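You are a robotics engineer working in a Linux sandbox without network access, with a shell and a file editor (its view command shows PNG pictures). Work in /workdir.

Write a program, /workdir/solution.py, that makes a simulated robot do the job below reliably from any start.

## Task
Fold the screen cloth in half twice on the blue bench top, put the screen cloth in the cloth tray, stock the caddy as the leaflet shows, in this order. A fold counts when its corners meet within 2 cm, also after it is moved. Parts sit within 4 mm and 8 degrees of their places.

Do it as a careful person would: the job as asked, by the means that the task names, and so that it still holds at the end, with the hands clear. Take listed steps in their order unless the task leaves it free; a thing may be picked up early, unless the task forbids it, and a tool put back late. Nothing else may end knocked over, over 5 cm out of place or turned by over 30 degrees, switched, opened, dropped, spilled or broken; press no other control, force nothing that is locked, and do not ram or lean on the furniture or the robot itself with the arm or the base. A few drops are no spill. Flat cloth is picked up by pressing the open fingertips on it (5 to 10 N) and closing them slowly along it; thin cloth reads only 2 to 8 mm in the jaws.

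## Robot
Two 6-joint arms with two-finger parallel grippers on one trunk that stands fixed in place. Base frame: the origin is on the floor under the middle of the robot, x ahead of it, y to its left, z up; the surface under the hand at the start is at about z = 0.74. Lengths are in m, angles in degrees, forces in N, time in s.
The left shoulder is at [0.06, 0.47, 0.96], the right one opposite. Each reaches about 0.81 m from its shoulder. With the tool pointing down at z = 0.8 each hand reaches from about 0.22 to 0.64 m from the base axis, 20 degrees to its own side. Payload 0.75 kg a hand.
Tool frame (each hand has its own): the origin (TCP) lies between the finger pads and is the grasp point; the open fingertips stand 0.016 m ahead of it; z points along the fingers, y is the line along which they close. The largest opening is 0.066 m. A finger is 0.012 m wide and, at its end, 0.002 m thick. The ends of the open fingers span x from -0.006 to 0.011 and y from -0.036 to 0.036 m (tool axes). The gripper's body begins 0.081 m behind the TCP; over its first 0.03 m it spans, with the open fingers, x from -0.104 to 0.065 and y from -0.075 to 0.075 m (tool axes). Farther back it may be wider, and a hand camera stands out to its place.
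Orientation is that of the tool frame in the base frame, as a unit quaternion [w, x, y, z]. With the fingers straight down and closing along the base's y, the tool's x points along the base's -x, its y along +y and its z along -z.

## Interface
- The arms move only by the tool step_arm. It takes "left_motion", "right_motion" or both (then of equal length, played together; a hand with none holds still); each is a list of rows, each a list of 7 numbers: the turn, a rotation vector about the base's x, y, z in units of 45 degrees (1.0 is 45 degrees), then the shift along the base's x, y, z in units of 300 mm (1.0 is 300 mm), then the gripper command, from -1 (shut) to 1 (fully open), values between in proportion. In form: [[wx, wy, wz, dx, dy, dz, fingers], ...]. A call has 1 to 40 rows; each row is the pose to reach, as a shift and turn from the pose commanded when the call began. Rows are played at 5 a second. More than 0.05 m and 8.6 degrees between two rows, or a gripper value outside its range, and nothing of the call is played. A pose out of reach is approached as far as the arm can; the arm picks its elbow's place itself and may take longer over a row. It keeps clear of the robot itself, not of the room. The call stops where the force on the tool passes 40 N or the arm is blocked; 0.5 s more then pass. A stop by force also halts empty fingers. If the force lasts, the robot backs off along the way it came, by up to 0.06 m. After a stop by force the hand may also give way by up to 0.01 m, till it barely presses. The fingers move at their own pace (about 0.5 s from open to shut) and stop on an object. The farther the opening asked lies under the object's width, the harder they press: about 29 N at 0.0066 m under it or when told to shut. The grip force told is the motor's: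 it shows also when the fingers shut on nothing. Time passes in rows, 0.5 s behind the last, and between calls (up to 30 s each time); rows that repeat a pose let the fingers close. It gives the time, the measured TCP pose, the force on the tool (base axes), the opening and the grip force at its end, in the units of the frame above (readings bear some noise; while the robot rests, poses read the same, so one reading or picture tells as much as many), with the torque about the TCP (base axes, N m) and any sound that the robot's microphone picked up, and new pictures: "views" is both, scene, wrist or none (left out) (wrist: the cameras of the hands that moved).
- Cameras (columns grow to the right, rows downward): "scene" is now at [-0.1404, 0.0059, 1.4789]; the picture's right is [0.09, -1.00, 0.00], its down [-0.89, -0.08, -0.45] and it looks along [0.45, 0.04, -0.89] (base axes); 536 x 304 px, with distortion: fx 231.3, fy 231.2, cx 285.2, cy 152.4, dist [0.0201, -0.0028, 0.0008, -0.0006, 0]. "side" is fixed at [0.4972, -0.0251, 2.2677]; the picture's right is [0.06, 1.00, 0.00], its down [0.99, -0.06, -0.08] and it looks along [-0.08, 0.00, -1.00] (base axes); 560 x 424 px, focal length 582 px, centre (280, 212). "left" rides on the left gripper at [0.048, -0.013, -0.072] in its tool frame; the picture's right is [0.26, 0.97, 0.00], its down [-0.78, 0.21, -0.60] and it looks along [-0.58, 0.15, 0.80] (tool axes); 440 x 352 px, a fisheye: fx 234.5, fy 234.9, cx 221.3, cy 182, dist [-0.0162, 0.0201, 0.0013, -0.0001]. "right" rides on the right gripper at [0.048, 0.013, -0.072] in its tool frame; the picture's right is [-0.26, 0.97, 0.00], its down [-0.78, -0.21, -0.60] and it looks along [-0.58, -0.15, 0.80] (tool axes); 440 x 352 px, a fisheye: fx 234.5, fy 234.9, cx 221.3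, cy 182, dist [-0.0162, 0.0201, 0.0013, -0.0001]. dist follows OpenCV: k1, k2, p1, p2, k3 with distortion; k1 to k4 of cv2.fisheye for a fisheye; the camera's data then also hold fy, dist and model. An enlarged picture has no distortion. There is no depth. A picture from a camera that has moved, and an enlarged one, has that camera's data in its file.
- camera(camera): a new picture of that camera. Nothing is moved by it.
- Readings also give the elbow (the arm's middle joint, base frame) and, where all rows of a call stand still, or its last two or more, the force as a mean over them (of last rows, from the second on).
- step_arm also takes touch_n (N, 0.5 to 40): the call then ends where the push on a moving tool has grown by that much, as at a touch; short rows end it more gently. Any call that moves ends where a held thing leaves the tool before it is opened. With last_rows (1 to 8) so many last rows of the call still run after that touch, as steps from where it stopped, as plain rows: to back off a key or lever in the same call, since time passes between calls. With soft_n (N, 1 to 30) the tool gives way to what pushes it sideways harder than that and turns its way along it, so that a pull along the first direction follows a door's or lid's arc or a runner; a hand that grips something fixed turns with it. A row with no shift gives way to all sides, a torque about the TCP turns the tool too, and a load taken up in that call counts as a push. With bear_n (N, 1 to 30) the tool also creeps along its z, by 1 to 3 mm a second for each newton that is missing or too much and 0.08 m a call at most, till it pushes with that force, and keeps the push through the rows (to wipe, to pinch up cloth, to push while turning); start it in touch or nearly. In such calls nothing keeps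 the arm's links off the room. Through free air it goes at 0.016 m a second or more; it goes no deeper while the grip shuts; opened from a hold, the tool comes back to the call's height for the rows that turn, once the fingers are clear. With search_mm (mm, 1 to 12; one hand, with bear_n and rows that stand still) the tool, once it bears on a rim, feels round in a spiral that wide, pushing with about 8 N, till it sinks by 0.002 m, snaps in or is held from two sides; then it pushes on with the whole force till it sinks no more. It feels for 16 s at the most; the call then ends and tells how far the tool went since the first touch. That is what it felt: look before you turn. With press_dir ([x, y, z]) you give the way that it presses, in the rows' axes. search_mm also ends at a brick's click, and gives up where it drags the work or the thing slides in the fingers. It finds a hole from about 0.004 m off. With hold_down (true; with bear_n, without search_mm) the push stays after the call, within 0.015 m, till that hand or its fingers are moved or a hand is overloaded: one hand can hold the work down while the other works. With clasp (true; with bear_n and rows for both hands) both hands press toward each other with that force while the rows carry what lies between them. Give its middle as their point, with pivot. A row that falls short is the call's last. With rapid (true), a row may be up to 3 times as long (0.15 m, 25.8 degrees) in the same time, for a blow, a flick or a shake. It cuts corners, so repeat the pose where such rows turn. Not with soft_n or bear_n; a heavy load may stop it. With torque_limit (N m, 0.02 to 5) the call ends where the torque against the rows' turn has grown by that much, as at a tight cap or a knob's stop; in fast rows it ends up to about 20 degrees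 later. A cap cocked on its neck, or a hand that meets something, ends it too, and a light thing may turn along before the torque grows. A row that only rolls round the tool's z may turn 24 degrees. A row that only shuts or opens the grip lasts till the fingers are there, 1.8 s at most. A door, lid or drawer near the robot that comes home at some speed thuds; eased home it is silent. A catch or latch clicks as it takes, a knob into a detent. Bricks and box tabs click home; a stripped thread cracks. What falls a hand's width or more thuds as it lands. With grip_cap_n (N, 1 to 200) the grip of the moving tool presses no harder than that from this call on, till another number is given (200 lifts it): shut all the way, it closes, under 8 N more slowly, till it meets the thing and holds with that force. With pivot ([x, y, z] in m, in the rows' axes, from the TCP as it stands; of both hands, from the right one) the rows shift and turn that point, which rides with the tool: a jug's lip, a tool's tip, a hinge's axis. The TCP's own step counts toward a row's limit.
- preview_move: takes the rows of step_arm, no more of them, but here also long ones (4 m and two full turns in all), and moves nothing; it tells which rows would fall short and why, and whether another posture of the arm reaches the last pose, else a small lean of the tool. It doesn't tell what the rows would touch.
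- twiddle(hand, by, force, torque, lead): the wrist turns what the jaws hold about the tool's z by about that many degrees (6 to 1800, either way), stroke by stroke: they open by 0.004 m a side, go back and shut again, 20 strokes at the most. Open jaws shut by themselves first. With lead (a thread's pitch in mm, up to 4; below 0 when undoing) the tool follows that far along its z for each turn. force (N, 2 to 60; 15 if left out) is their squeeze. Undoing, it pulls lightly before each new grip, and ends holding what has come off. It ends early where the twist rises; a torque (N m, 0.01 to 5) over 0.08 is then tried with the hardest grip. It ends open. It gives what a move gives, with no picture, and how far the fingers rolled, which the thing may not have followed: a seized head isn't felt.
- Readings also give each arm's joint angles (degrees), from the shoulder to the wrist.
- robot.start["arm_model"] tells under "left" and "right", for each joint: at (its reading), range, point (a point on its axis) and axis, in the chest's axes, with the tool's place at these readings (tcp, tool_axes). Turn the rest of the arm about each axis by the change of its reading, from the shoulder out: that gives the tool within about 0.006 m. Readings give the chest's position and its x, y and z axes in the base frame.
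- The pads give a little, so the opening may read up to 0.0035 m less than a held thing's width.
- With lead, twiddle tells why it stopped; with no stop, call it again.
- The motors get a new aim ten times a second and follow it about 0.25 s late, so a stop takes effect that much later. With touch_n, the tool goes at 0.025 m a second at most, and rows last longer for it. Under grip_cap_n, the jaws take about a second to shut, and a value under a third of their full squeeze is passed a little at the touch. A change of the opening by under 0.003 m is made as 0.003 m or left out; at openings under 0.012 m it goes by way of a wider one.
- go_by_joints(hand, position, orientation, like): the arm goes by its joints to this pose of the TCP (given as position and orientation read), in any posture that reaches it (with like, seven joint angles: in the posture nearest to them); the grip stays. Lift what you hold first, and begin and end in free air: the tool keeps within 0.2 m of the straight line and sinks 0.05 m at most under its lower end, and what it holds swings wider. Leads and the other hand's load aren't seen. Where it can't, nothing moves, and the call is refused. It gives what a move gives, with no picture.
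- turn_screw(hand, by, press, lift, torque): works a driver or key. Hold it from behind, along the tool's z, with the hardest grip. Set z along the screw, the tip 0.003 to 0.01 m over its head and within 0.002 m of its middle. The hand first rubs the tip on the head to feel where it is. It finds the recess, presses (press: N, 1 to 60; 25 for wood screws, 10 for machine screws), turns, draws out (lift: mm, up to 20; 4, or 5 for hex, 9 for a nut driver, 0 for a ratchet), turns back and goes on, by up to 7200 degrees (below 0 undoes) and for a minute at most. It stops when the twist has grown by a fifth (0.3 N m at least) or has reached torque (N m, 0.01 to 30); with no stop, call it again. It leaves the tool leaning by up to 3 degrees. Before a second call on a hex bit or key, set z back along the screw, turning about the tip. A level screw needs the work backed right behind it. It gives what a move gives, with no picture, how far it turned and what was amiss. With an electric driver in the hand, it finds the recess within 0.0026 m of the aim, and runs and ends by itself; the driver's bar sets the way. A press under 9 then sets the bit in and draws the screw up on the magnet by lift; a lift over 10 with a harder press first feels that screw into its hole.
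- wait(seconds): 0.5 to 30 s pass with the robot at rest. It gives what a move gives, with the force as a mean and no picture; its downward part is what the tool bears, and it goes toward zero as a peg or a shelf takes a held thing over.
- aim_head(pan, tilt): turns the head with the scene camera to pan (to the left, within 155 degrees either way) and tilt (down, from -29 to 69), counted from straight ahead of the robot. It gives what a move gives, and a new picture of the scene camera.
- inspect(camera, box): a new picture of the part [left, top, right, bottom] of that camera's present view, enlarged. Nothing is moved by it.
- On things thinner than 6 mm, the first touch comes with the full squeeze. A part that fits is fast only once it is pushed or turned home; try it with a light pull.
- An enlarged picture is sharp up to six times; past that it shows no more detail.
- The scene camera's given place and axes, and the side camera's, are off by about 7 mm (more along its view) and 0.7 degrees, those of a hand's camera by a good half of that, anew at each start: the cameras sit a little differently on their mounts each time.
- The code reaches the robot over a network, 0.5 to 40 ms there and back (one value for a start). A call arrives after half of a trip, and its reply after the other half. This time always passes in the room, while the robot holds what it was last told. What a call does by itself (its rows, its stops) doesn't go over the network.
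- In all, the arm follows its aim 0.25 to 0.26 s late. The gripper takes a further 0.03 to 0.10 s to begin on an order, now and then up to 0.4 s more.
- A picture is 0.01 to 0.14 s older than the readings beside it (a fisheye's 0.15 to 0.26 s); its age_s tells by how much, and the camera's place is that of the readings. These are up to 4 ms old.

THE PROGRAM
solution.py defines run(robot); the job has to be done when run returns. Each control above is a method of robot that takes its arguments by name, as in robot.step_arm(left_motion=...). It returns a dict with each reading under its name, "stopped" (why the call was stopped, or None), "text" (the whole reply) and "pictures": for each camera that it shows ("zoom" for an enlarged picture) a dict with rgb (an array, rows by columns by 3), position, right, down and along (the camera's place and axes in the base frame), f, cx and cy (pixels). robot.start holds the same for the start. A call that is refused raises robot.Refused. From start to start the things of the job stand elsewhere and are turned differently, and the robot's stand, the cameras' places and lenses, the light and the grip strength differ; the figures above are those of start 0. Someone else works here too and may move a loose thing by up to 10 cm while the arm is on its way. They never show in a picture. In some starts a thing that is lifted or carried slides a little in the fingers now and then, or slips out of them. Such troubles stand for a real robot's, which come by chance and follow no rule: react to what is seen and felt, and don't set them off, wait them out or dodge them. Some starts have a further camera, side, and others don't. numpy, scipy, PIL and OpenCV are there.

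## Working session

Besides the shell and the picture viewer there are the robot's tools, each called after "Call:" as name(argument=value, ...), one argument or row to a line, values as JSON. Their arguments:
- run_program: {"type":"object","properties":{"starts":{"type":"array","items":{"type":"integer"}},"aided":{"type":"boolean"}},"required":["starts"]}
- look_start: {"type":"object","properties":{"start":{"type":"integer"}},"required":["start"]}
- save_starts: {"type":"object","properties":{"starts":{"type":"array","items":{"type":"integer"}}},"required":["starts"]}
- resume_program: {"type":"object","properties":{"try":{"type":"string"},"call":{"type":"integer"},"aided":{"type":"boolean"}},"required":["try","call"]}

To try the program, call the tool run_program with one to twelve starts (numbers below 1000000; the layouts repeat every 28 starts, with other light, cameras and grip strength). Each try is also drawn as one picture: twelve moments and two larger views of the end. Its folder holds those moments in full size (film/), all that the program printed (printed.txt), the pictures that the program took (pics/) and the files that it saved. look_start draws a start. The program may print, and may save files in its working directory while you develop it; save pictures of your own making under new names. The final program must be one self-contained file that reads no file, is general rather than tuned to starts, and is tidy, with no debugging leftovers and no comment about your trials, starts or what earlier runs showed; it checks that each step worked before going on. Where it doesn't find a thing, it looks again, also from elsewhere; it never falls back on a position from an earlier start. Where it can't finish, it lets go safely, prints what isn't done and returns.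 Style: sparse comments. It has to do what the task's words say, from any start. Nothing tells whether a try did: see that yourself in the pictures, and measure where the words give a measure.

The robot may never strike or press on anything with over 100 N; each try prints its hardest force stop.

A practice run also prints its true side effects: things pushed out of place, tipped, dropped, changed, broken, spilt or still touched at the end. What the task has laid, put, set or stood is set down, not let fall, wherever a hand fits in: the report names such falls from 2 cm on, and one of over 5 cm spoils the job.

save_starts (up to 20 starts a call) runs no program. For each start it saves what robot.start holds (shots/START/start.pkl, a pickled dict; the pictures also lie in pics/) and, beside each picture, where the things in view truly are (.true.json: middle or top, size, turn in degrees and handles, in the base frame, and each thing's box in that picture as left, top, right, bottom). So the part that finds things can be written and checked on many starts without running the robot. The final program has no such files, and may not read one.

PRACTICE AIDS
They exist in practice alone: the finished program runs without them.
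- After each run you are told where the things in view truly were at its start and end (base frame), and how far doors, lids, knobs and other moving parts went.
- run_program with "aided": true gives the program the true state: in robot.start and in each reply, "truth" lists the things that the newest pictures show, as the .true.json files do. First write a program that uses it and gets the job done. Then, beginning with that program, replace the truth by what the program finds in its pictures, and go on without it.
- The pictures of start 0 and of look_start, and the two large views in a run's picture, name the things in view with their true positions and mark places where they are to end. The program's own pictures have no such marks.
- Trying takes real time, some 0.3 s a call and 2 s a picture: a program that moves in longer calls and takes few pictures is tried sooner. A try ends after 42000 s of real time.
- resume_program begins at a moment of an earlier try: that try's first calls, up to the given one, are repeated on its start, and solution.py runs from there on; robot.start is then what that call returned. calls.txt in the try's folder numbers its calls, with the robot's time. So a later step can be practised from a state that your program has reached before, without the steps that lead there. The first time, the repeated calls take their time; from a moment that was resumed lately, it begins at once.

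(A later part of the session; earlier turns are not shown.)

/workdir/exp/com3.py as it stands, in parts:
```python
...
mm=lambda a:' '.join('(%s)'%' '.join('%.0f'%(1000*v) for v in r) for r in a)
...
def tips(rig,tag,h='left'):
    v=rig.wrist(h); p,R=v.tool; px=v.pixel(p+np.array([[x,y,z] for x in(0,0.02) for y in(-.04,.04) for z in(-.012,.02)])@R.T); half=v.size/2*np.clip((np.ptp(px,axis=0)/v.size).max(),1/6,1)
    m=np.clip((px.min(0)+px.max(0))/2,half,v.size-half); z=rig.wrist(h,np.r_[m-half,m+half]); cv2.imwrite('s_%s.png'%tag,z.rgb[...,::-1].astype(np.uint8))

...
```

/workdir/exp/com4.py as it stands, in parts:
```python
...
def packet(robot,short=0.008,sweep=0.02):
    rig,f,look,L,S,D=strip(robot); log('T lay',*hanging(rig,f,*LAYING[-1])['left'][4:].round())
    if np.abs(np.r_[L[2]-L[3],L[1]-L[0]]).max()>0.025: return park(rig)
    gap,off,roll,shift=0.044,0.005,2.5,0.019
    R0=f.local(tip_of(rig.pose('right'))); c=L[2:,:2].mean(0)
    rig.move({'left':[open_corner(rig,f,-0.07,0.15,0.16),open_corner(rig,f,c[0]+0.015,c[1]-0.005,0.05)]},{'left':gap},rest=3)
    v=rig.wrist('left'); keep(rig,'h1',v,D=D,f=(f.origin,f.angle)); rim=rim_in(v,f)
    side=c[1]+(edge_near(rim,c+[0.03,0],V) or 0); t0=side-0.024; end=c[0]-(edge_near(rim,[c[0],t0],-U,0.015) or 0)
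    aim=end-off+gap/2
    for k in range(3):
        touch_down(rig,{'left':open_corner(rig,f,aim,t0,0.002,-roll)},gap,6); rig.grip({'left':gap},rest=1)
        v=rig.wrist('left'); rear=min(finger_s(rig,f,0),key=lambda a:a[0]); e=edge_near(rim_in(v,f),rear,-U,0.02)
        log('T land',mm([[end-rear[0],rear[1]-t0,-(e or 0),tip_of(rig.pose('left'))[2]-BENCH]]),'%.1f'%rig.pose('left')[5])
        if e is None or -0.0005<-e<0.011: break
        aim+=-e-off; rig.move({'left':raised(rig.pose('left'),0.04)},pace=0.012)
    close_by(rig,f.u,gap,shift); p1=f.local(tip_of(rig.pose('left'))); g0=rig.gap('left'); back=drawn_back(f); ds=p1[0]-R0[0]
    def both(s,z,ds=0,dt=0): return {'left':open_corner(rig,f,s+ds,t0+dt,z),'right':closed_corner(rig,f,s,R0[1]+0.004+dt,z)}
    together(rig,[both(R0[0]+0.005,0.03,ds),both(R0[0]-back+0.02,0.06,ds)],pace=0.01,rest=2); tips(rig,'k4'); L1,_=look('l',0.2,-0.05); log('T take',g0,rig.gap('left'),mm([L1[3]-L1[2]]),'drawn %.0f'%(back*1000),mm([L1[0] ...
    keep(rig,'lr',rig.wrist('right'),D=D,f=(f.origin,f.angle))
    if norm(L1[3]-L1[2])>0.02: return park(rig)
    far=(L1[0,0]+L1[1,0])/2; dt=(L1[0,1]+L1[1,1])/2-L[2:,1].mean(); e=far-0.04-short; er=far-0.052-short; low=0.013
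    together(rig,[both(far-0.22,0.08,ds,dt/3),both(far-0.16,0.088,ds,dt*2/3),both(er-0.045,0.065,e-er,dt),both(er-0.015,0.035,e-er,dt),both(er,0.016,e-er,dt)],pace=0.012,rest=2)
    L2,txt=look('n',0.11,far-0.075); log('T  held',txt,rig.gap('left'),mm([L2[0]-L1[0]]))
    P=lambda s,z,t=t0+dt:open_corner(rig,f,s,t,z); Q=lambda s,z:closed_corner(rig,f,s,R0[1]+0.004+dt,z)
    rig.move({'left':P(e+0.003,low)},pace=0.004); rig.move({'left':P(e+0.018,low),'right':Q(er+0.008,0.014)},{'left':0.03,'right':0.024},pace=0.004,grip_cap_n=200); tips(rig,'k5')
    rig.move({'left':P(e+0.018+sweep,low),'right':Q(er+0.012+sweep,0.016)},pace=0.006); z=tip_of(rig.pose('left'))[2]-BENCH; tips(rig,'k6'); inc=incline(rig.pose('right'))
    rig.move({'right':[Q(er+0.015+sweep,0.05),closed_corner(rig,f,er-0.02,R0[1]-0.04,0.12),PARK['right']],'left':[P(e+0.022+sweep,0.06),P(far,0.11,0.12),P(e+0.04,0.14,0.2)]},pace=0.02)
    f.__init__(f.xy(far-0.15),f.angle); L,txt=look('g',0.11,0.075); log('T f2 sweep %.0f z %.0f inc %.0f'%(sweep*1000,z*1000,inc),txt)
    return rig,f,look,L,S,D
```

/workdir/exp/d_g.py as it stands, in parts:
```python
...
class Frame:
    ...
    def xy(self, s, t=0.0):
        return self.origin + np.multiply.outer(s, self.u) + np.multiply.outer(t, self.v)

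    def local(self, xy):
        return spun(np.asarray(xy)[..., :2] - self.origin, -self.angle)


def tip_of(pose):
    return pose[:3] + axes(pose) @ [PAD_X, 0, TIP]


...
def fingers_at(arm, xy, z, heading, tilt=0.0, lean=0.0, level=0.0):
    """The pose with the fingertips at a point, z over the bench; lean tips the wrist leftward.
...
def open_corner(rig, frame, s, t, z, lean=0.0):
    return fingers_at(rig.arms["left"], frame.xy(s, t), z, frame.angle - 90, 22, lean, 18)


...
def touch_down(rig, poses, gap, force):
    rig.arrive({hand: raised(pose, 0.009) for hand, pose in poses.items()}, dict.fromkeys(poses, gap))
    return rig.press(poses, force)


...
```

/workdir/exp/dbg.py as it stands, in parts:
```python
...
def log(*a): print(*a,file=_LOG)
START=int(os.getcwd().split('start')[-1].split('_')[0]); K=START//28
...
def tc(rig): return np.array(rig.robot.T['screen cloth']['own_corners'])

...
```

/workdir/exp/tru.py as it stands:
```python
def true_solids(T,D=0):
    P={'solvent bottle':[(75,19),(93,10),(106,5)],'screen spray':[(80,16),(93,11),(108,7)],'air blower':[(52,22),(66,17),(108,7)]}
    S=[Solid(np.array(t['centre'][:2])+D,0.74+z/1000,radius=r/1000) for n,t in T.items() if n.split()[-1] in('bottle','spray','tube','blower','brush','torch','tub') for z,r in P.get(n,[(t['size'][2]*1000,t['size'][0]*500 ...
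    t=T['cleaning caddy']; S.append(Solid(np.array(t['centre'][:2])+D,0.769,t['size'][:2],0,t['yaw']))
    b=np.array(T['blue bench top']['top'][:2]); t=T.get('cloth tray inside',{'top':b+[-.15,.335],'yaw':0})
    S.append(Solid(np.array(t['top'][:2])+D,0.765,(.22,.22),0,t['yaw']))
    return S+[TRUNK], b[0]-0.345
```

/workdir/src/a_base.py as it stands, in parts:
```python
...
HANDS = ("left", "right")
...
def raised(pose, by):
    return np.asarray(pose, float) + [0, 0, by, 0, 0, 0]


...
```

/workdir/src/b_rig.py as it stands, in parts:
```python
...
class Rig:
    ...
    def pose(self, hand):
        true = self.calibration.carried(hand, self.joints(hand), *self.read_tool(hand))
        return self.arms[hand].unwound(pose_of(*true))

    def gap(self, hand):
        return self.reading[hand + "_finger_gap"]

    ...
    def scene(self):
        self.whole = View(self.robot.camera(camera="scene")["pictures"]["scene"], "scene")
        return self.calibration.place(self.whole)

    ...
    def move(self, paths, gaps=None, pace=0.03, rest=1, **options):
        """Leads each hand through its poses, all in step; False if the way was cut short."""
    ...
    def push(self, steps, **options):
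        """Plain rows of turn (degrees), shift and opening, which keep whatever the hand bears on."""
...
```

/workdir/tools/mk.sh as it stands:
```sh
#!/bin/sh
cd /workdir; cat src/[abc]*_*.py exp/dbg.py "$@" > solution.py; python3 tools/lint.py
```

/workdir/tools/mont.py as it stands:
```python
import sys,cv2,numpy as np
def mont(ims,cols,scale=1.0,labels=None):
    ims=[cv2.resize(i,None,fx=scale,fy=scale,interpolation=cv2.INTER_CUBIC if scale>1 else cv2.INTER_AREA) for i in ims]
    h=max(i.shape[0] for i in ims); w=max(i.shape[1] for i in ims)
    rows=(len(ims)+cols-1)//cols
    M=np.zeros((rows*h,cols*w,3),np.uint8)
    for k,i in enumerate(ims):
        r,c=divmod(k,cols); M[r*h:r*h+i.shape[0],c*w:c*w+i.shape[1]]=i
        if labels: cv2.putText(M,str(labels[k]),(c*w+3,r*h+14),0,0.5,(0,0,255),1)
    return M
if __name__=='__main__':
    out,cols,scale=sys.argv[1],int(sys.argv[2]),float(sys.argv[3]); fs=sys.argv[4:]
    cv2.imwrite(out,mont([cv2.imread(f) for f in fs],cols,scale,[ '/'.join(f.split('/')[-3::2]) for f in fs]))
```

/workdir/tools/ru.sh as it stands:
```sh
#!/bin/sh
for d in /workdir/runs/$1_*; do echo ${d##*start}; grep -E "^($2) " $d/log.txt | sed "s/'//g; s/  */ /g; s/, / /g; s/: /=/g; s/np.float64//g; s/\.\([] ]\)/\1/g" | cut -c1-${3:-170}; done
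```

View /workdir/v/m.png

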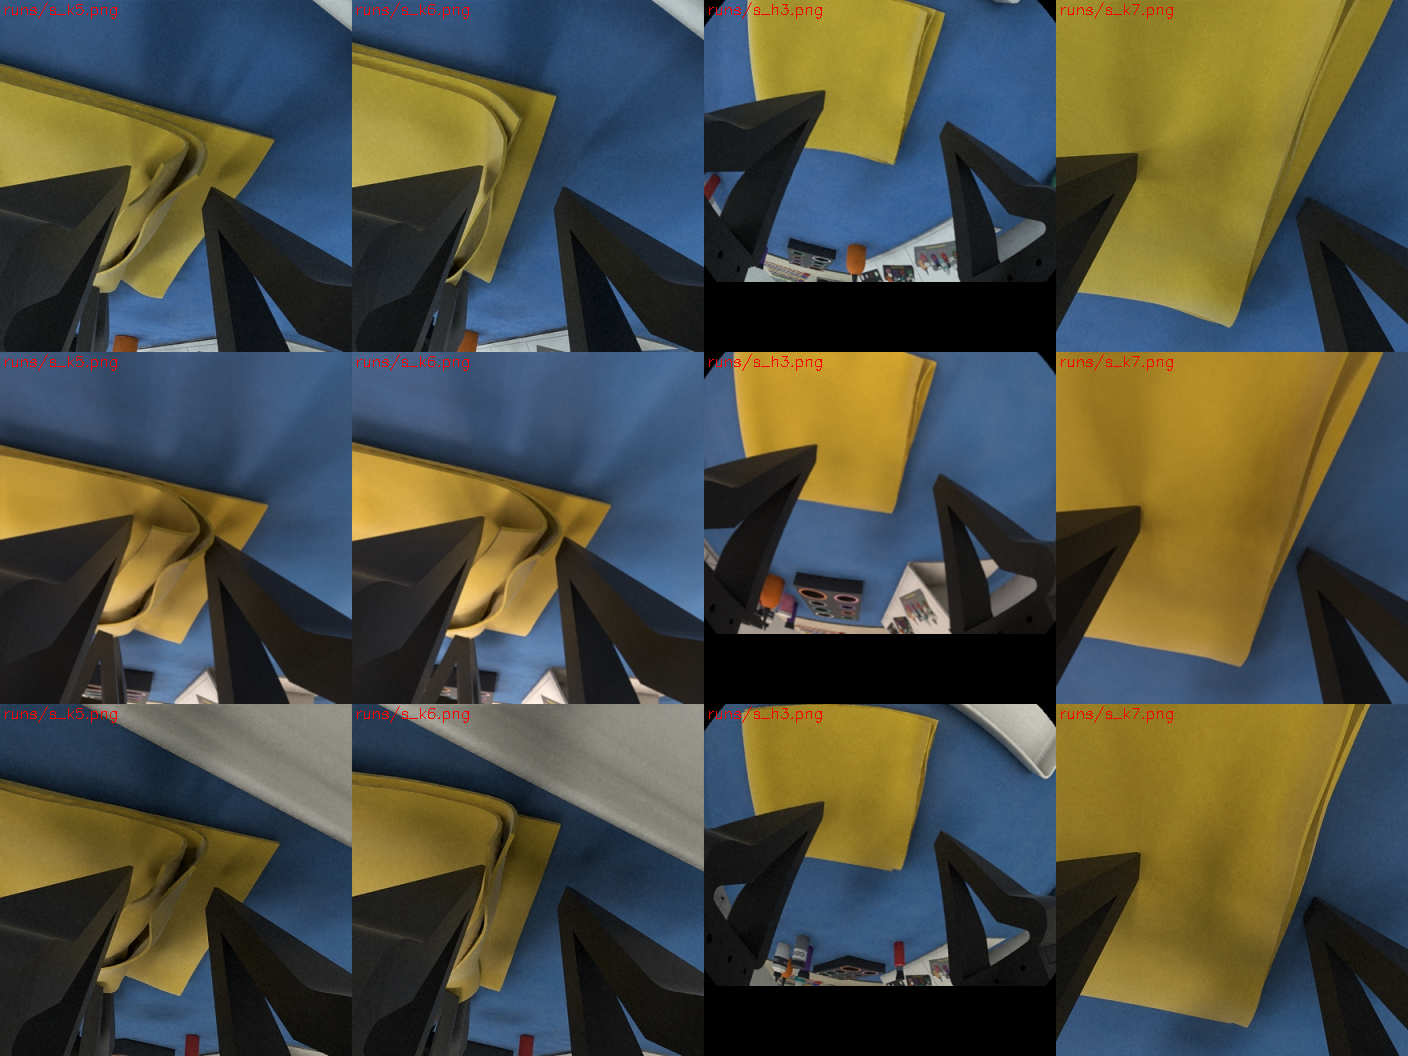

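```bash
cd /workdir && cat > exp/e34.py <<'E'
_tg=together; WN=[0]
def together(rig,stations,*a,**k):
    r=_tg(rig,stations,*a,**k); WN[0]+=1
    if 2<=WN[0]<=4:
        rig.scene(); Q=tc(rig); log('W',WN[0],mm([Q[0]-Q[3],Q[1]-Q[2]]),[rig.gap(h) for h in HANDS]); tips(rig,'w%d'%WN[0])
    return r
def iron(rig,f,s,t,by,hold=0):
    P=lambda s,z:fingers_at(rig.arms['left'],f.xy(s,t),z,f.angle-90,0,0,30)
    rig.move({'left':P(s,0.06)},{'left':0.0}); touch_down(rig,{'left':P(s,0.006)},0.0,3)
    if hold: rig.robot.wait(seconds=hold)
    if by: rig.push({'left':[[0,0,0,*f.u*by*k,0,0] for k in(.25,.5,.75,1,1)]})
    p=f.local(tip_of(rig.pose('left'))); rig.move({'left':[raised(rig.pose('left'),0.04),open_corner(rig,f,0.1,0.2,0.14)]},pace=0.02); return p
def run(robot):
    rng=np.random.default_rng(START+34); ch=lambda *a:a[rng.integers(len(a))]
    r=packet(robot,0.0,0.02)
    if not r: return
    rig,f,look,L,S,D=r
    for k,(ds,dt,by,hold) in enumerate(((-0.002,-0.012,0,0),(-0.002,-0.012,0,8),(-0.012,-0.012,0.03,0)) if START%2 else ((-0.014,-0.012,0.028,0),(-0.002,-0.12,0,0),(0.0,-0.01,0,8))):
        p=iron(rig,f,L[3,0]+ds,L[3,1]+dt,by,hold); q=L[3,:2]; L,txt=look('t%d'%k,0.11,0.075); log('T iron',by,hold,mm([p-q]),txt)
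E
sed -i "s/L\[1\]-L\[0\]\]).max()>0.025: return park(rig)/L[1]-L[0]]).max()>0.035: return/; s/>0.02: return park(rig)/>0.02: return/" exp/com4.py
tools/mk.sh exp/d_g.py exp/tru.py exp/com3.py exp/com4.py exp/e34.py
```

```text
(no output)
```

Call:
run_program(
  starts=[30,35,43,52,29,38],
  aided=true,
)

```text
start 30: the program ran to its end; ended at 170 s after 112 calls; force stops 0; side effects: none; picture: runs/041_start30/film.png
truly, at the start (base frame, m): screen cloth middle [0.481, -0.008, 0.741], its own corners [[0.313, 0.12, 0.741], [0.352, -0.175, 0.741], [0.647, -0.131, 0.742], [0.608, 0.155, 0.741]], 100% lying open; blue bench top top [0.585, -0.025, 0.74], turned -90.0 degrees; cloth tray inside top [0.435, 0.31, 0.744], turned -90.0 degrees; cleaning caddy middle [0.577, -0.279, 0.754], turned -90.0 degrees; solvent bottle middle [0.414, -0.362, 0.793], turned -158.0 degrees; screen spray middle [0.302, -0.279, 0.794], turned 130.0 degrees; finger cot tube middle [0.563, -0.492, 0.775], turned -1.0 degrees; air blower middle [0.291, -0.413, 0.794], turned 99.0 degrees; swab tube middle [0.467, -0.485, 0.783], turned -121.0 degrees; lens brush middle [0.429, -0.276, 0.78], turned -69.0 degrees; inspection torch middle [0.362, -0.579, 0.782], turned 43.0 degrees; sticker tub middle [0.374, -0.206, 0.769], turned -63.0 degrees; cloth tray middle [0.435, 0.31, 0.752], turned -90.0 degrees
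truly, at the end (base frame, m): screen cloth middle [0.496, 0.099, 0.744], its own corners [[0.575, 0.156, 0.743], [0.58, 0.154, 0.749], [0.576, 0.151, 0.752], [0.572, 0.152, 0.741]], 26% lying open; blue bench top top [0.585, -0.025, 0.74], turned -90.0 degrees; cloth tray inside top [0.435, 0.31, 0.744], turned -90.0 degrees; cleaning caddy middle [0.577, -0.279, 0.754], turned -90.0 degrees; solvent bottle middle [0.414, -0.362, 0.793], turned -158.0 degrees; screen spray middle [0.302, -0.279, 0.794], turned 130.0 degrees; finger cot tube middle [0.563, -0.492, 0.775], turned -1.0 degrees; air blower middle [0.291, -0.413, 0.794], turned 99.0 degrees; swab tube middle [0.467, -0.485, 0.783], turned -121.0 degrees; lens brush middle [0.429, -0.276, 0.78], turned -69.0 degrees; inspection torch middle [0.362, -0.579, 0.782], turned 43.0 degrees; sticker tub middle [0.374, -0.206, 0.769], turned -63.0 degrees; cloth tray middle [0.435, 0.31, 0.752], turned -90.0 degrees; pack of surface wipes middle [0.855, 0.175, 0.766], turned -93.0 degrees; box of nitrile gloves middle [0.845, 0.445, 0.773], turned -88.0 degrees

start 35: the program ran to its end; ended at 167 s after 103 calls; force stops 0; side effects: none; picture: runs/041_start35/film.png
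truly, at the start (base frame, m): screen cloth middle [0.418, 0.014, 0.741], its own corners [[0.25, 0.142, 0.741], [0.289, -0.153, 0.741], [0.584, -0.109, 0.742], [0.545, 0.177, 0.741]], 100% lying open; blue bench top top [0.535, -0.025, 0.74], turned -90.0 degrees; cloth tray inside top [0.385, 0.31, 0.744], turned -90.0 degrees; cleaning caddy middle [0.491, -0.402, 0.754], turned -100.0 degrees; solvent bottle middle [0.251, -0.336, 0.793], turned -157.0 degrees; screen spray middle [0.341, -0.402, 0.794], turned 72.0 degrees; finger cot tube middle [0.331, -0.223, 0.775], turned -139.0 degrees; air blower middle [0.351, -0.326, 0.794], turned -103.0 degrees; swab tube middle [0.206, -0.4, 0.783], turned 161.0 degrees; lens brush middle [0.498, -0.223, 0.78], turned -71.0 degrees; inspection torch middle [0.243, -0.488, 0.782], turned -122.0 degrees; sticker tub middle [0.27, -0.187, 0.769], turned 3.0 degrees; cloth tray middle [0.385, 0.31, 0.752], turned -90.0 degrees
truly, at the end (base frame, m): screen cloth middle [0.493, 0.101, 0.745], its own corners [[0.571, 0.157, 0.742], [0.577, 0.163, 0.75], [0.573, 0.155, 0.754], [0.567, 0.148, 0.741]], 27% lying open; blue bench top top [0.535, -0.025, 0.74], turned -90.0 degrees; cloth tray inside top [0.385, 0.31, 0.744], turned -90.0 degrees; cleaning caddy middle [0.491, -0.402, 0.754], turned -100.0 degrees; solvent bottle middle [0.251, -0.336, 0.793], turned -157.0 degrees; screen spray middle [0.341, -0.402, 0.794], turned 72.0 degrees; finger cot tube middle [0.331, -0.223, 0.775], turned -139.0 degrees; air blower middle [0.351, -0.326, 0.794], turned -103.0 degrees; swab tube middle [0.206, -0.4, 0.783], turned 161.0 degrees; lens brush middle [0.498, -0.223, 0.78], turned -71.0 degrees; inspection torch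 middle [0.243, -0.488, 0.782], turned -122.0 degrees; sticker tub middle [0.27, -0.187, 0.769], turned 3.0 degrees; cloth tray middle [0.385, 0.31, 0.752], turned -90.0 degrees; pack of surface wipes middle [0.805, 0.175, 0.766], turned -93.0 degrees; box of nitrile gloves middle [0.795, 0.445, 0.773], turned -88.0 degrees

start 43: the program ran to its end; ended at 109 s after 69 calls; force stops 0; side effects: cs cloth is still touched; picture: runs/041_start43/film.png
truly, at the start (base frame, m): screen cloth middle [0.467, 0.057, 0.741], its own corners [[0.309, 0.198, 0.741], [0.325, -0.099, 0.741], [0.623, -0.078, 0.742], [0.606, 0.21, 0.741]], 100% lying open; blue bench top top [0.585, 0.025, 0.74], turned -90.0 degrees; cloth tray inside top [0.435, 0.36, 0.744], turned -90.0 degrees; cleaning caddy middle [0.585, -0.282, 0.754], turned -89.0 degrees; solvent bottle middle [0.546, -0.467, 0.793], turned 120.0 degrees; screen spray middle [0.347, -0.14, 0.794], turned -118.0 degrees; finger cot tube middle [0.433, -0.196, 0.775], turned -109.0 degrees; air blower middle [0.339, -0.456, 0.794], turned -77.0 degrees; swab tube middle [0.383, -0.323, 0.783], turned 75.0 degrees; lens brush middle [0.282, -0.281, 0.78], turned -89.0 degrees; inspection torch middle [0.331, -0.317, 0.782], turned 164.0 degrees; sticker tub middle [0.282, -0.205, 0.769], turned 43.0 degrees
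truly, at the end (base frame, m): screen cloth middle [0.413, 0.116, 0.745], its own corners [[0.563, 0.188, 0.741], [0.265, 0.181, 0.743], [0.267, 0.179, 0.741], [0.561, 0.141, 0.742]], 47% lying open; blue bench top top [0.585, 0.025, 0.74], turned -90.0 degrees; cloth tray inside top [0.435, 0.36, 0.744], turned -90.0 degrees; cleaning caddy middle [0.585, -0.282, 0.754], turned -89.0 degrees; solvent bottle middle [0.546, -0.467, 0.793], turned 120.0 degrees; screen spray middle [0.347, -0.14, 0.794], turned -118.0 degrees; finger cot tube middle [0.433, -0.196, 0.775], turned -109.0 degrees; air blower middle [0.339, -0.456, 0.794], turned -77.0 degrees; swab tube middle [0.383, -0.323, 0.783], turned 75.0 degrees; lens brush middle [0.282, -0.281, 0.78], turned -89.0 degrees; inspection torch middle [0.331, -0.317, 0.782], turned 164.0 degrees; sticker tub middle [0.282, -0.205, 0.769], turned 43.0 degrees; cloth tray middle [0.435, 0.36, 0.752], turned -90.0 degrees; pack of surface wipes middle [0.855, 0.225, 0.766], turned -93.0 degrees; box of nitrile gloves middle [0.845, 0.495, 0.773], turned -88.0 degrees

start 52: the program ran to its end; ended at 161 s after 105 calls; force stops 1, the hardest at 51 N; side effects: none; picture: runs/041_start52/film.png
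truly, at the start (base frame, m): screen cloth middle [0.418, 0.116, 0.741], its own corners [[0.252, 0.246, 0.741], [0.287, -0.049, 0.741], [0.583, -0.01, 0.742], [0.547, 0.277, 0.741]], 100% lying open; blue bench top top [0.585, 0.075, 0.74], turned -90.0 degrees; cloth tray inside top [0.435, 0.41, 0.744], turned -90.0 degrees; cleaning caddy middle [0.517, -0.223, 0.754], turned -94.0 degrees; solvent bottle middle [0.41, -0.301, 0.793], turned -176.0 degrees; screen spray middle [0.412, -0.143, 0.794], turned -85.0 degrees; finger cot tube middle [0.569, -0.433, 0.775], turned 115.0 degrees; air blower middle [0.313, -0.419, 0.794], turned 12.0 degrees; swab tube middle [0.369, -0.078, 0.783], turned -89.0 degrees; lens brush middle [0.303, -0.341, 0.78], turned 135.0 degrees; inspection torch middle [0.428, -0.394, 0.782], turned -139.0 degrees; sticker tub middle [0.309, -0.232, 0.769], turned 37.0 degrees
truly, at the end (base frame, m): screen cloth middle [0.479, 0.131, 0.747], its own corners [[0.537, 0.219, 0.741], [0.563, 0.18, 0.759], [0.533, 0.188, 0.749], [0.559, 0.17, 0.741]], 27% lying open; blue bench top top [0.585, 0.075, 0.74], turned -90.0 degrees; cloth tray inside top [0.435, 0.41, 0.744], turned -90.0 degrees; cleaning caddy middle [0.517, -0.223, 0.754], turned -94.0 degrees; solvent bottle middle [0.41, -0.301, 0.793], turned -176.0 degrees; screen spray middle [0.412, -0.143, 0.794], turned -85.0 degrees; finger cot tube middle [0.569, -0.433, 0.775], turned 115.0 degrees; air blower middle [0.313, -0.419, 0.794], turned 12.0 degrees; swab tube middle [0.369, -0.078, 0.783], turned -89.0 degrees; lens brush middle [0.303, -0.341, 0.78], turned 135.0 degrees; inspection torch middle [0.428, -0.394, 0.782], turned -139.0 degrees; sticker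 tub middle [0.309, -0.232, 0.769], turned 37.0 degrees; cloth tray middle [0.435, 0.41, 0.752], turned -90.0 degrees; red lead middle [0.392, -0.865, 0.742]; pack of surface wipes middle [0.855, 0.275, 0.766], turned -93.0 degrees; red power plug middle [0.54, -0.83, 0.745], turned -90.0 degrees

start 29: the program ran to its end; ended at 163 s after 105 calls; force stops 0; side effects: none; picture: runs/041_start29/film.png
truly, at the start (base frame, m): screen cloth middle [0.454, 0.068, 0.741], its own corners [[0.282, 0.191, 0.741], [0.33, -0.103, 0.741], [0.624, -0.05, 0.742], [0.576, 0.234, 0.741]], 100% lying open; blue bench top top [0.585, 0.025, 0.74], turned -90.0 degrees; cloth tray inside top [0.435, 0.36, 0.744], turned -90.0 degrees; cleaning caddy middle [0.59, -0.249, 0.754], turned -90.0 degrees; solvent bottle middle [0.393, -0.485, 0.793], turned -72.0 degrees; screen spray middle [0.276, -0.143, 0.794], turned -8.0 degrees; finger cot tube middle [0.443, -0.179, 0.775], turned 6.0 degrees; air blower middle [0.414, -0.249, 0.794], turned -133.0 degrees; swab tube middle [0.472, -0.348, 0.783], turned 159.0 degrees; lens brush middle [0.32, -0.318, 0.78], turned 58.0 degrees; inspection torch middle [0.305, -0.407, 0.782], turned 4.0 degrees; sticker tub middle [0.323, -0.252, 0.769], turned -159.0 degrees; cloth tray middle [0.435, 0.36, 0.752], turned -90.0 degrees; leaflet middle [0.777, -0.223, 0.873], turned -90.0 degrees
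truly, at the end (base frame, m): screen cloth middle [0.476, 0.111, 0.744], its own corners [[0.557, 0.17, 0.742], [0.553, 0.176, 0.752], [0.548, 0.171, 0.756], [0.553, 0.166, 0.741]], 27% lying open; blue bench top top [0.585, 0.025, 0.74], turned -90.0 degrees; cloth tray inside top [0.435, 0.36, 0.744], turned -90.0 degrees; cleaning caddy middle [0.59, -0.249, 0.754], turned -90.0 degrees; solvent bottle middle [0.393, -0.485, 0.793], turned -72.0 degrees; screen spray middle [0.276, -0.143, 0.794], turned -8.0 degrees; finger cot tube middle [0.443, -0.179, 0.775], turned 6.0 degrees; air blower middle [0.414, -0.249, 0.794], turned -133.0 degrees; swab tube middle [0.472, -0.348, 0.783], turned 159.0 degrees; lens brush middle [0.32, -0.318, 0.78], turned 58.0 degrees; inspection torch middle [0.305, -0.407, 0.782], turned 4.0 degrees; sticker tub middle [0.323, -0.252, 0.769], turned -159.0 degrees; cloth tray middle [0.435, 0.36, 0.752], turned -90.0 degrees; pack of surface wipes middle [0.855, 0.225, 0.766], turned -93.0 degrees; box of nitrile gloves middle [0.845, 0.495, 0.773], turned -88.0 degrees; red lead middle [0.392, -0.915, 0.742]

start 38: the program ran to its end; ended at 131 s after 86 calls; force stops 0; side effects: cs cloth is still touched; picture: runs/041_start38/film.png
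truly, at the start (base frame, m): screen cloth middle [0.427, 0.119, 0.741], its own corners [[0.254, 0.241, 0.741], [0.304, -0.053, 0.741], [0.598, 0.002, 0.742], [0.547, 0.286, 0.741]], 100% lying open; blue bench top top [0.585, 0.075, 0.74], turned -90.0 degrees; cloth tray inside top [0.435, 0.41, 0.744], turned -90.0 degrees; cleaning caddy middle [0.546, -0.3, 0.754], turned 111.0 degrees; solvent bottle middle [0.306, -0.212, 0.793], turned 126.0 degrees; screen spray middle [0.442, -0.128, 0.794], turned 157.0 degrees; finger cot tube middle [0.386, -0.201, 0.775], turned 99.0 degrees; air blower middle [0.305, -0.397, 0.794], turned 1.0 degrees; swab tube middle [0.361, -0.3, 0.783], turned -80.0 degrees; lens brush middle [0.324, -0.114, 0.78], turned -101.0 degrees; inspection torch middle [0.319, -0.469, 0.782], turned -78.0 degrees; sticker tub middle [0.269, -0.044, 0.769], turned -130.0 degrees
truly, at the end (base frame, m): screen cloth middle [0.37, 0.13, 0.758], its own corners [[0.495, 0.233, 0.742], [0.246, 0.168, 0.828], [0.243, 0.167, 0.796], [0.494, 0.224, 0.741]], 47% lying open; blue bench top top [0.585, 0.075, 0.74], turned -90.0 degrees; cloth tray inside top [0.435, 0.41, 0.744], turned -90.0 degrees; cleaning caddy middle [0.546, -0.3, 0.754], turned 111.0 degrees; solvent bottle middle [0.306, -0.212, 0.793], turned 126.0 degrees; screen spray middle [0.442, -0.128, 0.794], turned 157.0 degrees; finger cot tube middle [0.386, -0.201, 0.775], turned 99.0 degrees; air blower middle [0.305, -0.397, 0.794], turned 1.0 degrees; swab tube middle [0.361, -0.3, 0.783], turned -80.0 degrees; lens brush middle [0.324, -0.114, 0.78], turned -101.0 degrees; inspection torch middle [0.319, -0.469, 0.782], turned -78.0 degrees; sticker tub middle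 [0.269, -0.044, 0.769], turned -130.0 degrees; cloth tray middle [0.435, 0.41, 0.752], turned -90.0 degrees
```

```bash
cd /workdir; tools/ru.sh 041 'W|T f1|T f2|T iron|STOP|SHORT' 130;  python3 tools/mont.py v/m.png 6 0.55 $(for s in 30 35 43 52 29 38; do echo runs/041_start$s/s_w{2,3,4}.png; done)
```

```text
29
W 2 (-8 6 1) (-9 -1 -2) [0.0023 0.0023]
W 3 (5 11 0) (0 17 7) [0.0023 0.0023]
W 4 (4 5 2) (3 5 2) [0.0023 0.0023]
T f1 (5 5 2) (3 4 2) (138 79) (-158 65)
T f2 sweep 20 z 13 inc 36 (3 5 1) (-7 8 16) (-15 4 17) max 24 top 21
T iron 0 0 (-2 -13) (3 5 1) (-2 9 10) (-11 5 14) max 19 top 21
T iron 0 8 (-2 -14) (3 5 1) (-2 10 11) (-11 5 14) max 19 top 21
T iron 0.03 0 (16 -19) (4 4 1) (-1 10 11) (-5 5 15) max 17 top 22
30
STOP call 31 stopped in row 5 (right hand)=the held thing left the tool; the commanded pose is now the measured one
W 2 (-4 6 0) (-9 1 2) [0.0024 0.0024]
W 3 (6 3 -1) (0 7 8) [0.0024 0.0024]
W 4 (1 7 1) (0 -1 2) [0.0024 0.0024]
T f1 (1 7 1) (-1 -1 2) (150 66) (-148 74)
T f2 sweep 20 z 12 inc 37 (3 5 2) (2 4 15) (-4 1 22) max 22 top 23
T iron 0.028 0 (11 -18) (3 4 2) (5 3 12) (-1 1 20) max 20 top 21
T iron 0 0 (1 -121) (3 4 2) (5 3 12) (-1 1 20) max 20 top 21
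T iron 0 8 (4 -12) (3 4 2) (8 2 8) (4 -1 11) max 12 top 20
35
W 2 (-5 8 1) (-7 1 -1) [0.0023 0.0023]
W 3 (7 6 -1) (2 21 9) [0.0023 0.0023]
W 4 (3 9 0) (2 5 2) [0.0023 0.0023]
T f1 (2 9 0) (2 5 2) (139 72) (-158 63)
T f2 sweep 20 z 11 inc 34 (0 10 0) (1 16 14) (-4 7 18) max 21 top 27
T iron 0 0 (0 -14) (1 10 1) (4 17 9) (1 8 14) max 20 top 26
T iron 0 8 (-1 -14) (1 9 1) (5 16 8) (1 7 13) max 19 top 26
T iron 0.03 0 (18 -20) (3 9 1) (9 16 9) (5 7 13) max 20 top 26
38
STOP call 35 stopped in row 2 (left hand)=the held thing left the tool; the commanded pose is now the measured one
W 2 (-251 -42 0) (-287 -51 -1) [0.0023 0.0]
W 3 (-251 -43 0) (-287 -51 -1) [0.0403 0.04]
W 4 (-5 8 1) (-10 2 -3) [0.0023 0.0023]
T f1 (7 8 1) (6 4 2) (144 54) (-154 68)
43
STOP call 31 stopped in row 5 (left hand)=the held thing left the tool; the commanded pose is now the measured one
W 2 (-255 -11 0) (-296 -15 -1) [0.0024 0.0]
W 3 (-256 -11 0) (-296 -15 -1) [0.0405 0.0401]
STOP call 54 stopped in row 5 (right hand)=the held thing left the tool; the commanded pose is now the measured one
W 4 (-8 15 4) (-4 -1 0) [0.002 0.0024]
T f1 (5 47 -1) (-2 2 2) (143 11) (-148 66)
52
W 2 (-2 5 -1) (-8 -1 -2) [0.0022 0.0022]
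W 3 (7 2 -2) (2 4 7) [0.0022 0.0022]
W 4 (-3 20 -1) (-5 1 2) [0.0022 0.0022]
T f1 (-4 21 -1) (-4 1 2) (145 60) (-154 68)
STOP call 58 stopped in row 2 (left hand)=the force on the tool passed its limit at 51 N (the readings are from after the stop); t
T f2 sweep 20 z 11 inc 40 (-31 44 0) (0 5 17) (-29 8 14) max 54 top 30
T iron 0.028 0 (13 -18) (-24 50 0) (4 10 18) (-26 18 10) max 55 top 49
T iron 0 0 (1 -122) (-23 49 0) (4 10 18) (-26 18 11) max 54 top 49
T iron 0 8 (4 -12) (-22 49 0) (4 10 18) (-26 18 8) max 54 top 49
```

View /workdir/v/m.png

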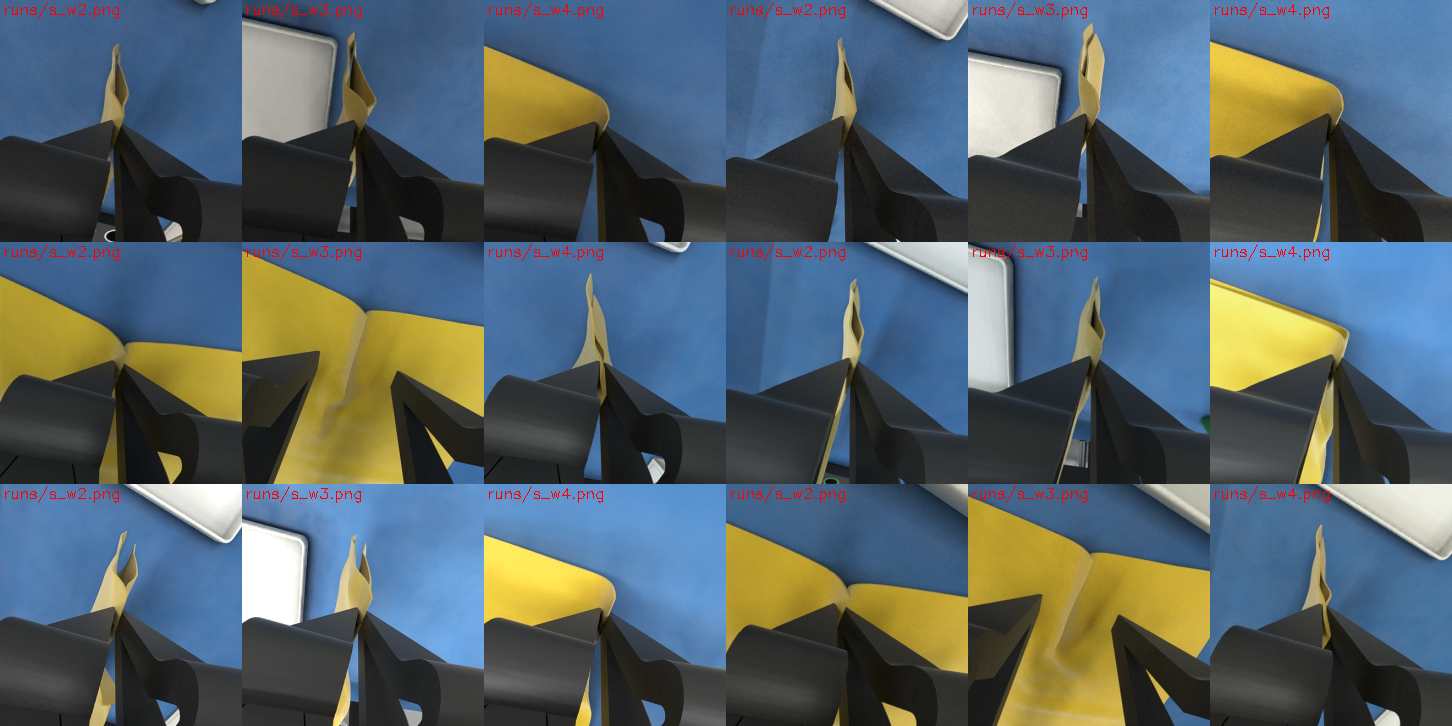

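```bash
cd /workdir; grep -A3 -B12 "STOP call 58" runs/041_start52/log.txt | cut -c1-260; sed -n 55,60p runs/041_start52/calls.txt | cut -c1-250; echo; grep -B8 -A2 "STOP call 52" runs/040_start48/log.txt | cut -c1-120; tail -9 runs/041_start38/log.txt | cut -c1-150; python3 tools/mont.py v/m.png 4 0.7 runs/041_start38/s_{c,h1,k4,l}.png runs/041_start52/s_{c,l,n,g}.png
```

```text
  step left -11.9 got 18.0 roll 0.4 [-11.4, 10.2, 11.2]
  step right -11.1 got 19.9 roll -0.2 [2.9, 3.8, 3.7]
  step left -2.0 got 17.8 roll 0.3 [-11.0, 9.1, 15.7]
  step right -5.3 got 19.2 roll -0.4 [5.2, 4.6, 13.2]
W 2 (-2 5 -1) (-8 -1 -2) [0.0022, 0.0022]
W 3 (7 2 -2) (2 4 7) [0.0022, 0.0022]
W 4 (-3 20 -1) (-5 1 2) [0.0022, 0.0022]
T f1 (-4 21 -1) (-4 1 2) (145 60) (-154 68)
T lay -19.0 1.0
  step left -11.3 got 20.6 roll 3.0 [-5.8, 14.8, 17.2]
  step left -1.8 got 20.8 roll 3.2 [-5.9, 15.5, 24.9]
T land (5 4 8 5) 3.0
STOP call 58 stopped in row 2 (left hand): the force on the tool passed its limit at 51 N (the readings are from after the stop); the commanded pose is now the measured one
T take 0.0026 0.0026 (1 -3 -1) drawn 34 (-25 9 0) (-36 50 -1)
T  held (-34 52 0) (-61 20 15) (-60 17 13) max 66 top 30 0.0026 (-1 0 0)
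T f2 sweep 20 z 11 inc 40 (-31 44 0) (0 5 17) (-29 8 14) max 54 top 30
55 91.2 s step_arm
56 92.2 s step_arm
57 92.2 s camera
58 93.0 s step_arm
59 95.1 s step_arm
60 97.5 s step_arm

STOP call 30 stopped in row 5 (left hand): the held thing left the tool; the commanded pose is now the measured one
  step left -4.7 got 18.9 roll 0.7 [-9.1, 6.9, 5.5]
  step left -4.9 got 18.5 roll 0.5 [-11.8, 10.3, 14.2]
T f1 (2 5 1) (2 1 2) (144 74) (-155 69)
T lay -20.0 2.0
  step left -11.9 got 21.1 roll 2.9 [-5.3, 13.4, 17.5]
  step left -2.3 got 21.0 roll 3.0 [-8.9, 15.3, 23.6]
T land (4 3 0 5) 3.0
STOP call 52 stopped in row 2 (left hand): the force on the tool passed its limit at 50 N (the readings are from after t
T take 0.0051 0.0051 (-0 1 -2) drawn 27 (-33 15 0) (-0 6 1)
T  held (-0 6 1) (-57 -3 8) (-57 -2 7) max 58 top 24 0.0051 (-1 1 0)
  step right -1.7 got 18.2 roll -0.4 [-8.6, -8.8, 9.1]
  step right -2.6 got 18.0 roll -0.5 [-11.9, -13.0, 11.6]
W 4 (-5 8 1) (-10 2 -3) [0.0023, 0.0023]
T f1 (7 8 1) (6 4 2) (144 54) (-154 68)
T lay -20.0 2.0
  step left -12.4 got 19.5 roll 2.6 [-5.2, 8.2, 10.7]
  step left -1.0 got 19.0 roll 2.8 [-7.1, 8.5, 10.0]
T land (6 0 6 3) 3.0
T take 0.0034 0.0032 (-2 -1 -32) drawn 75 (-65 22 0) (3 9 1)
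```

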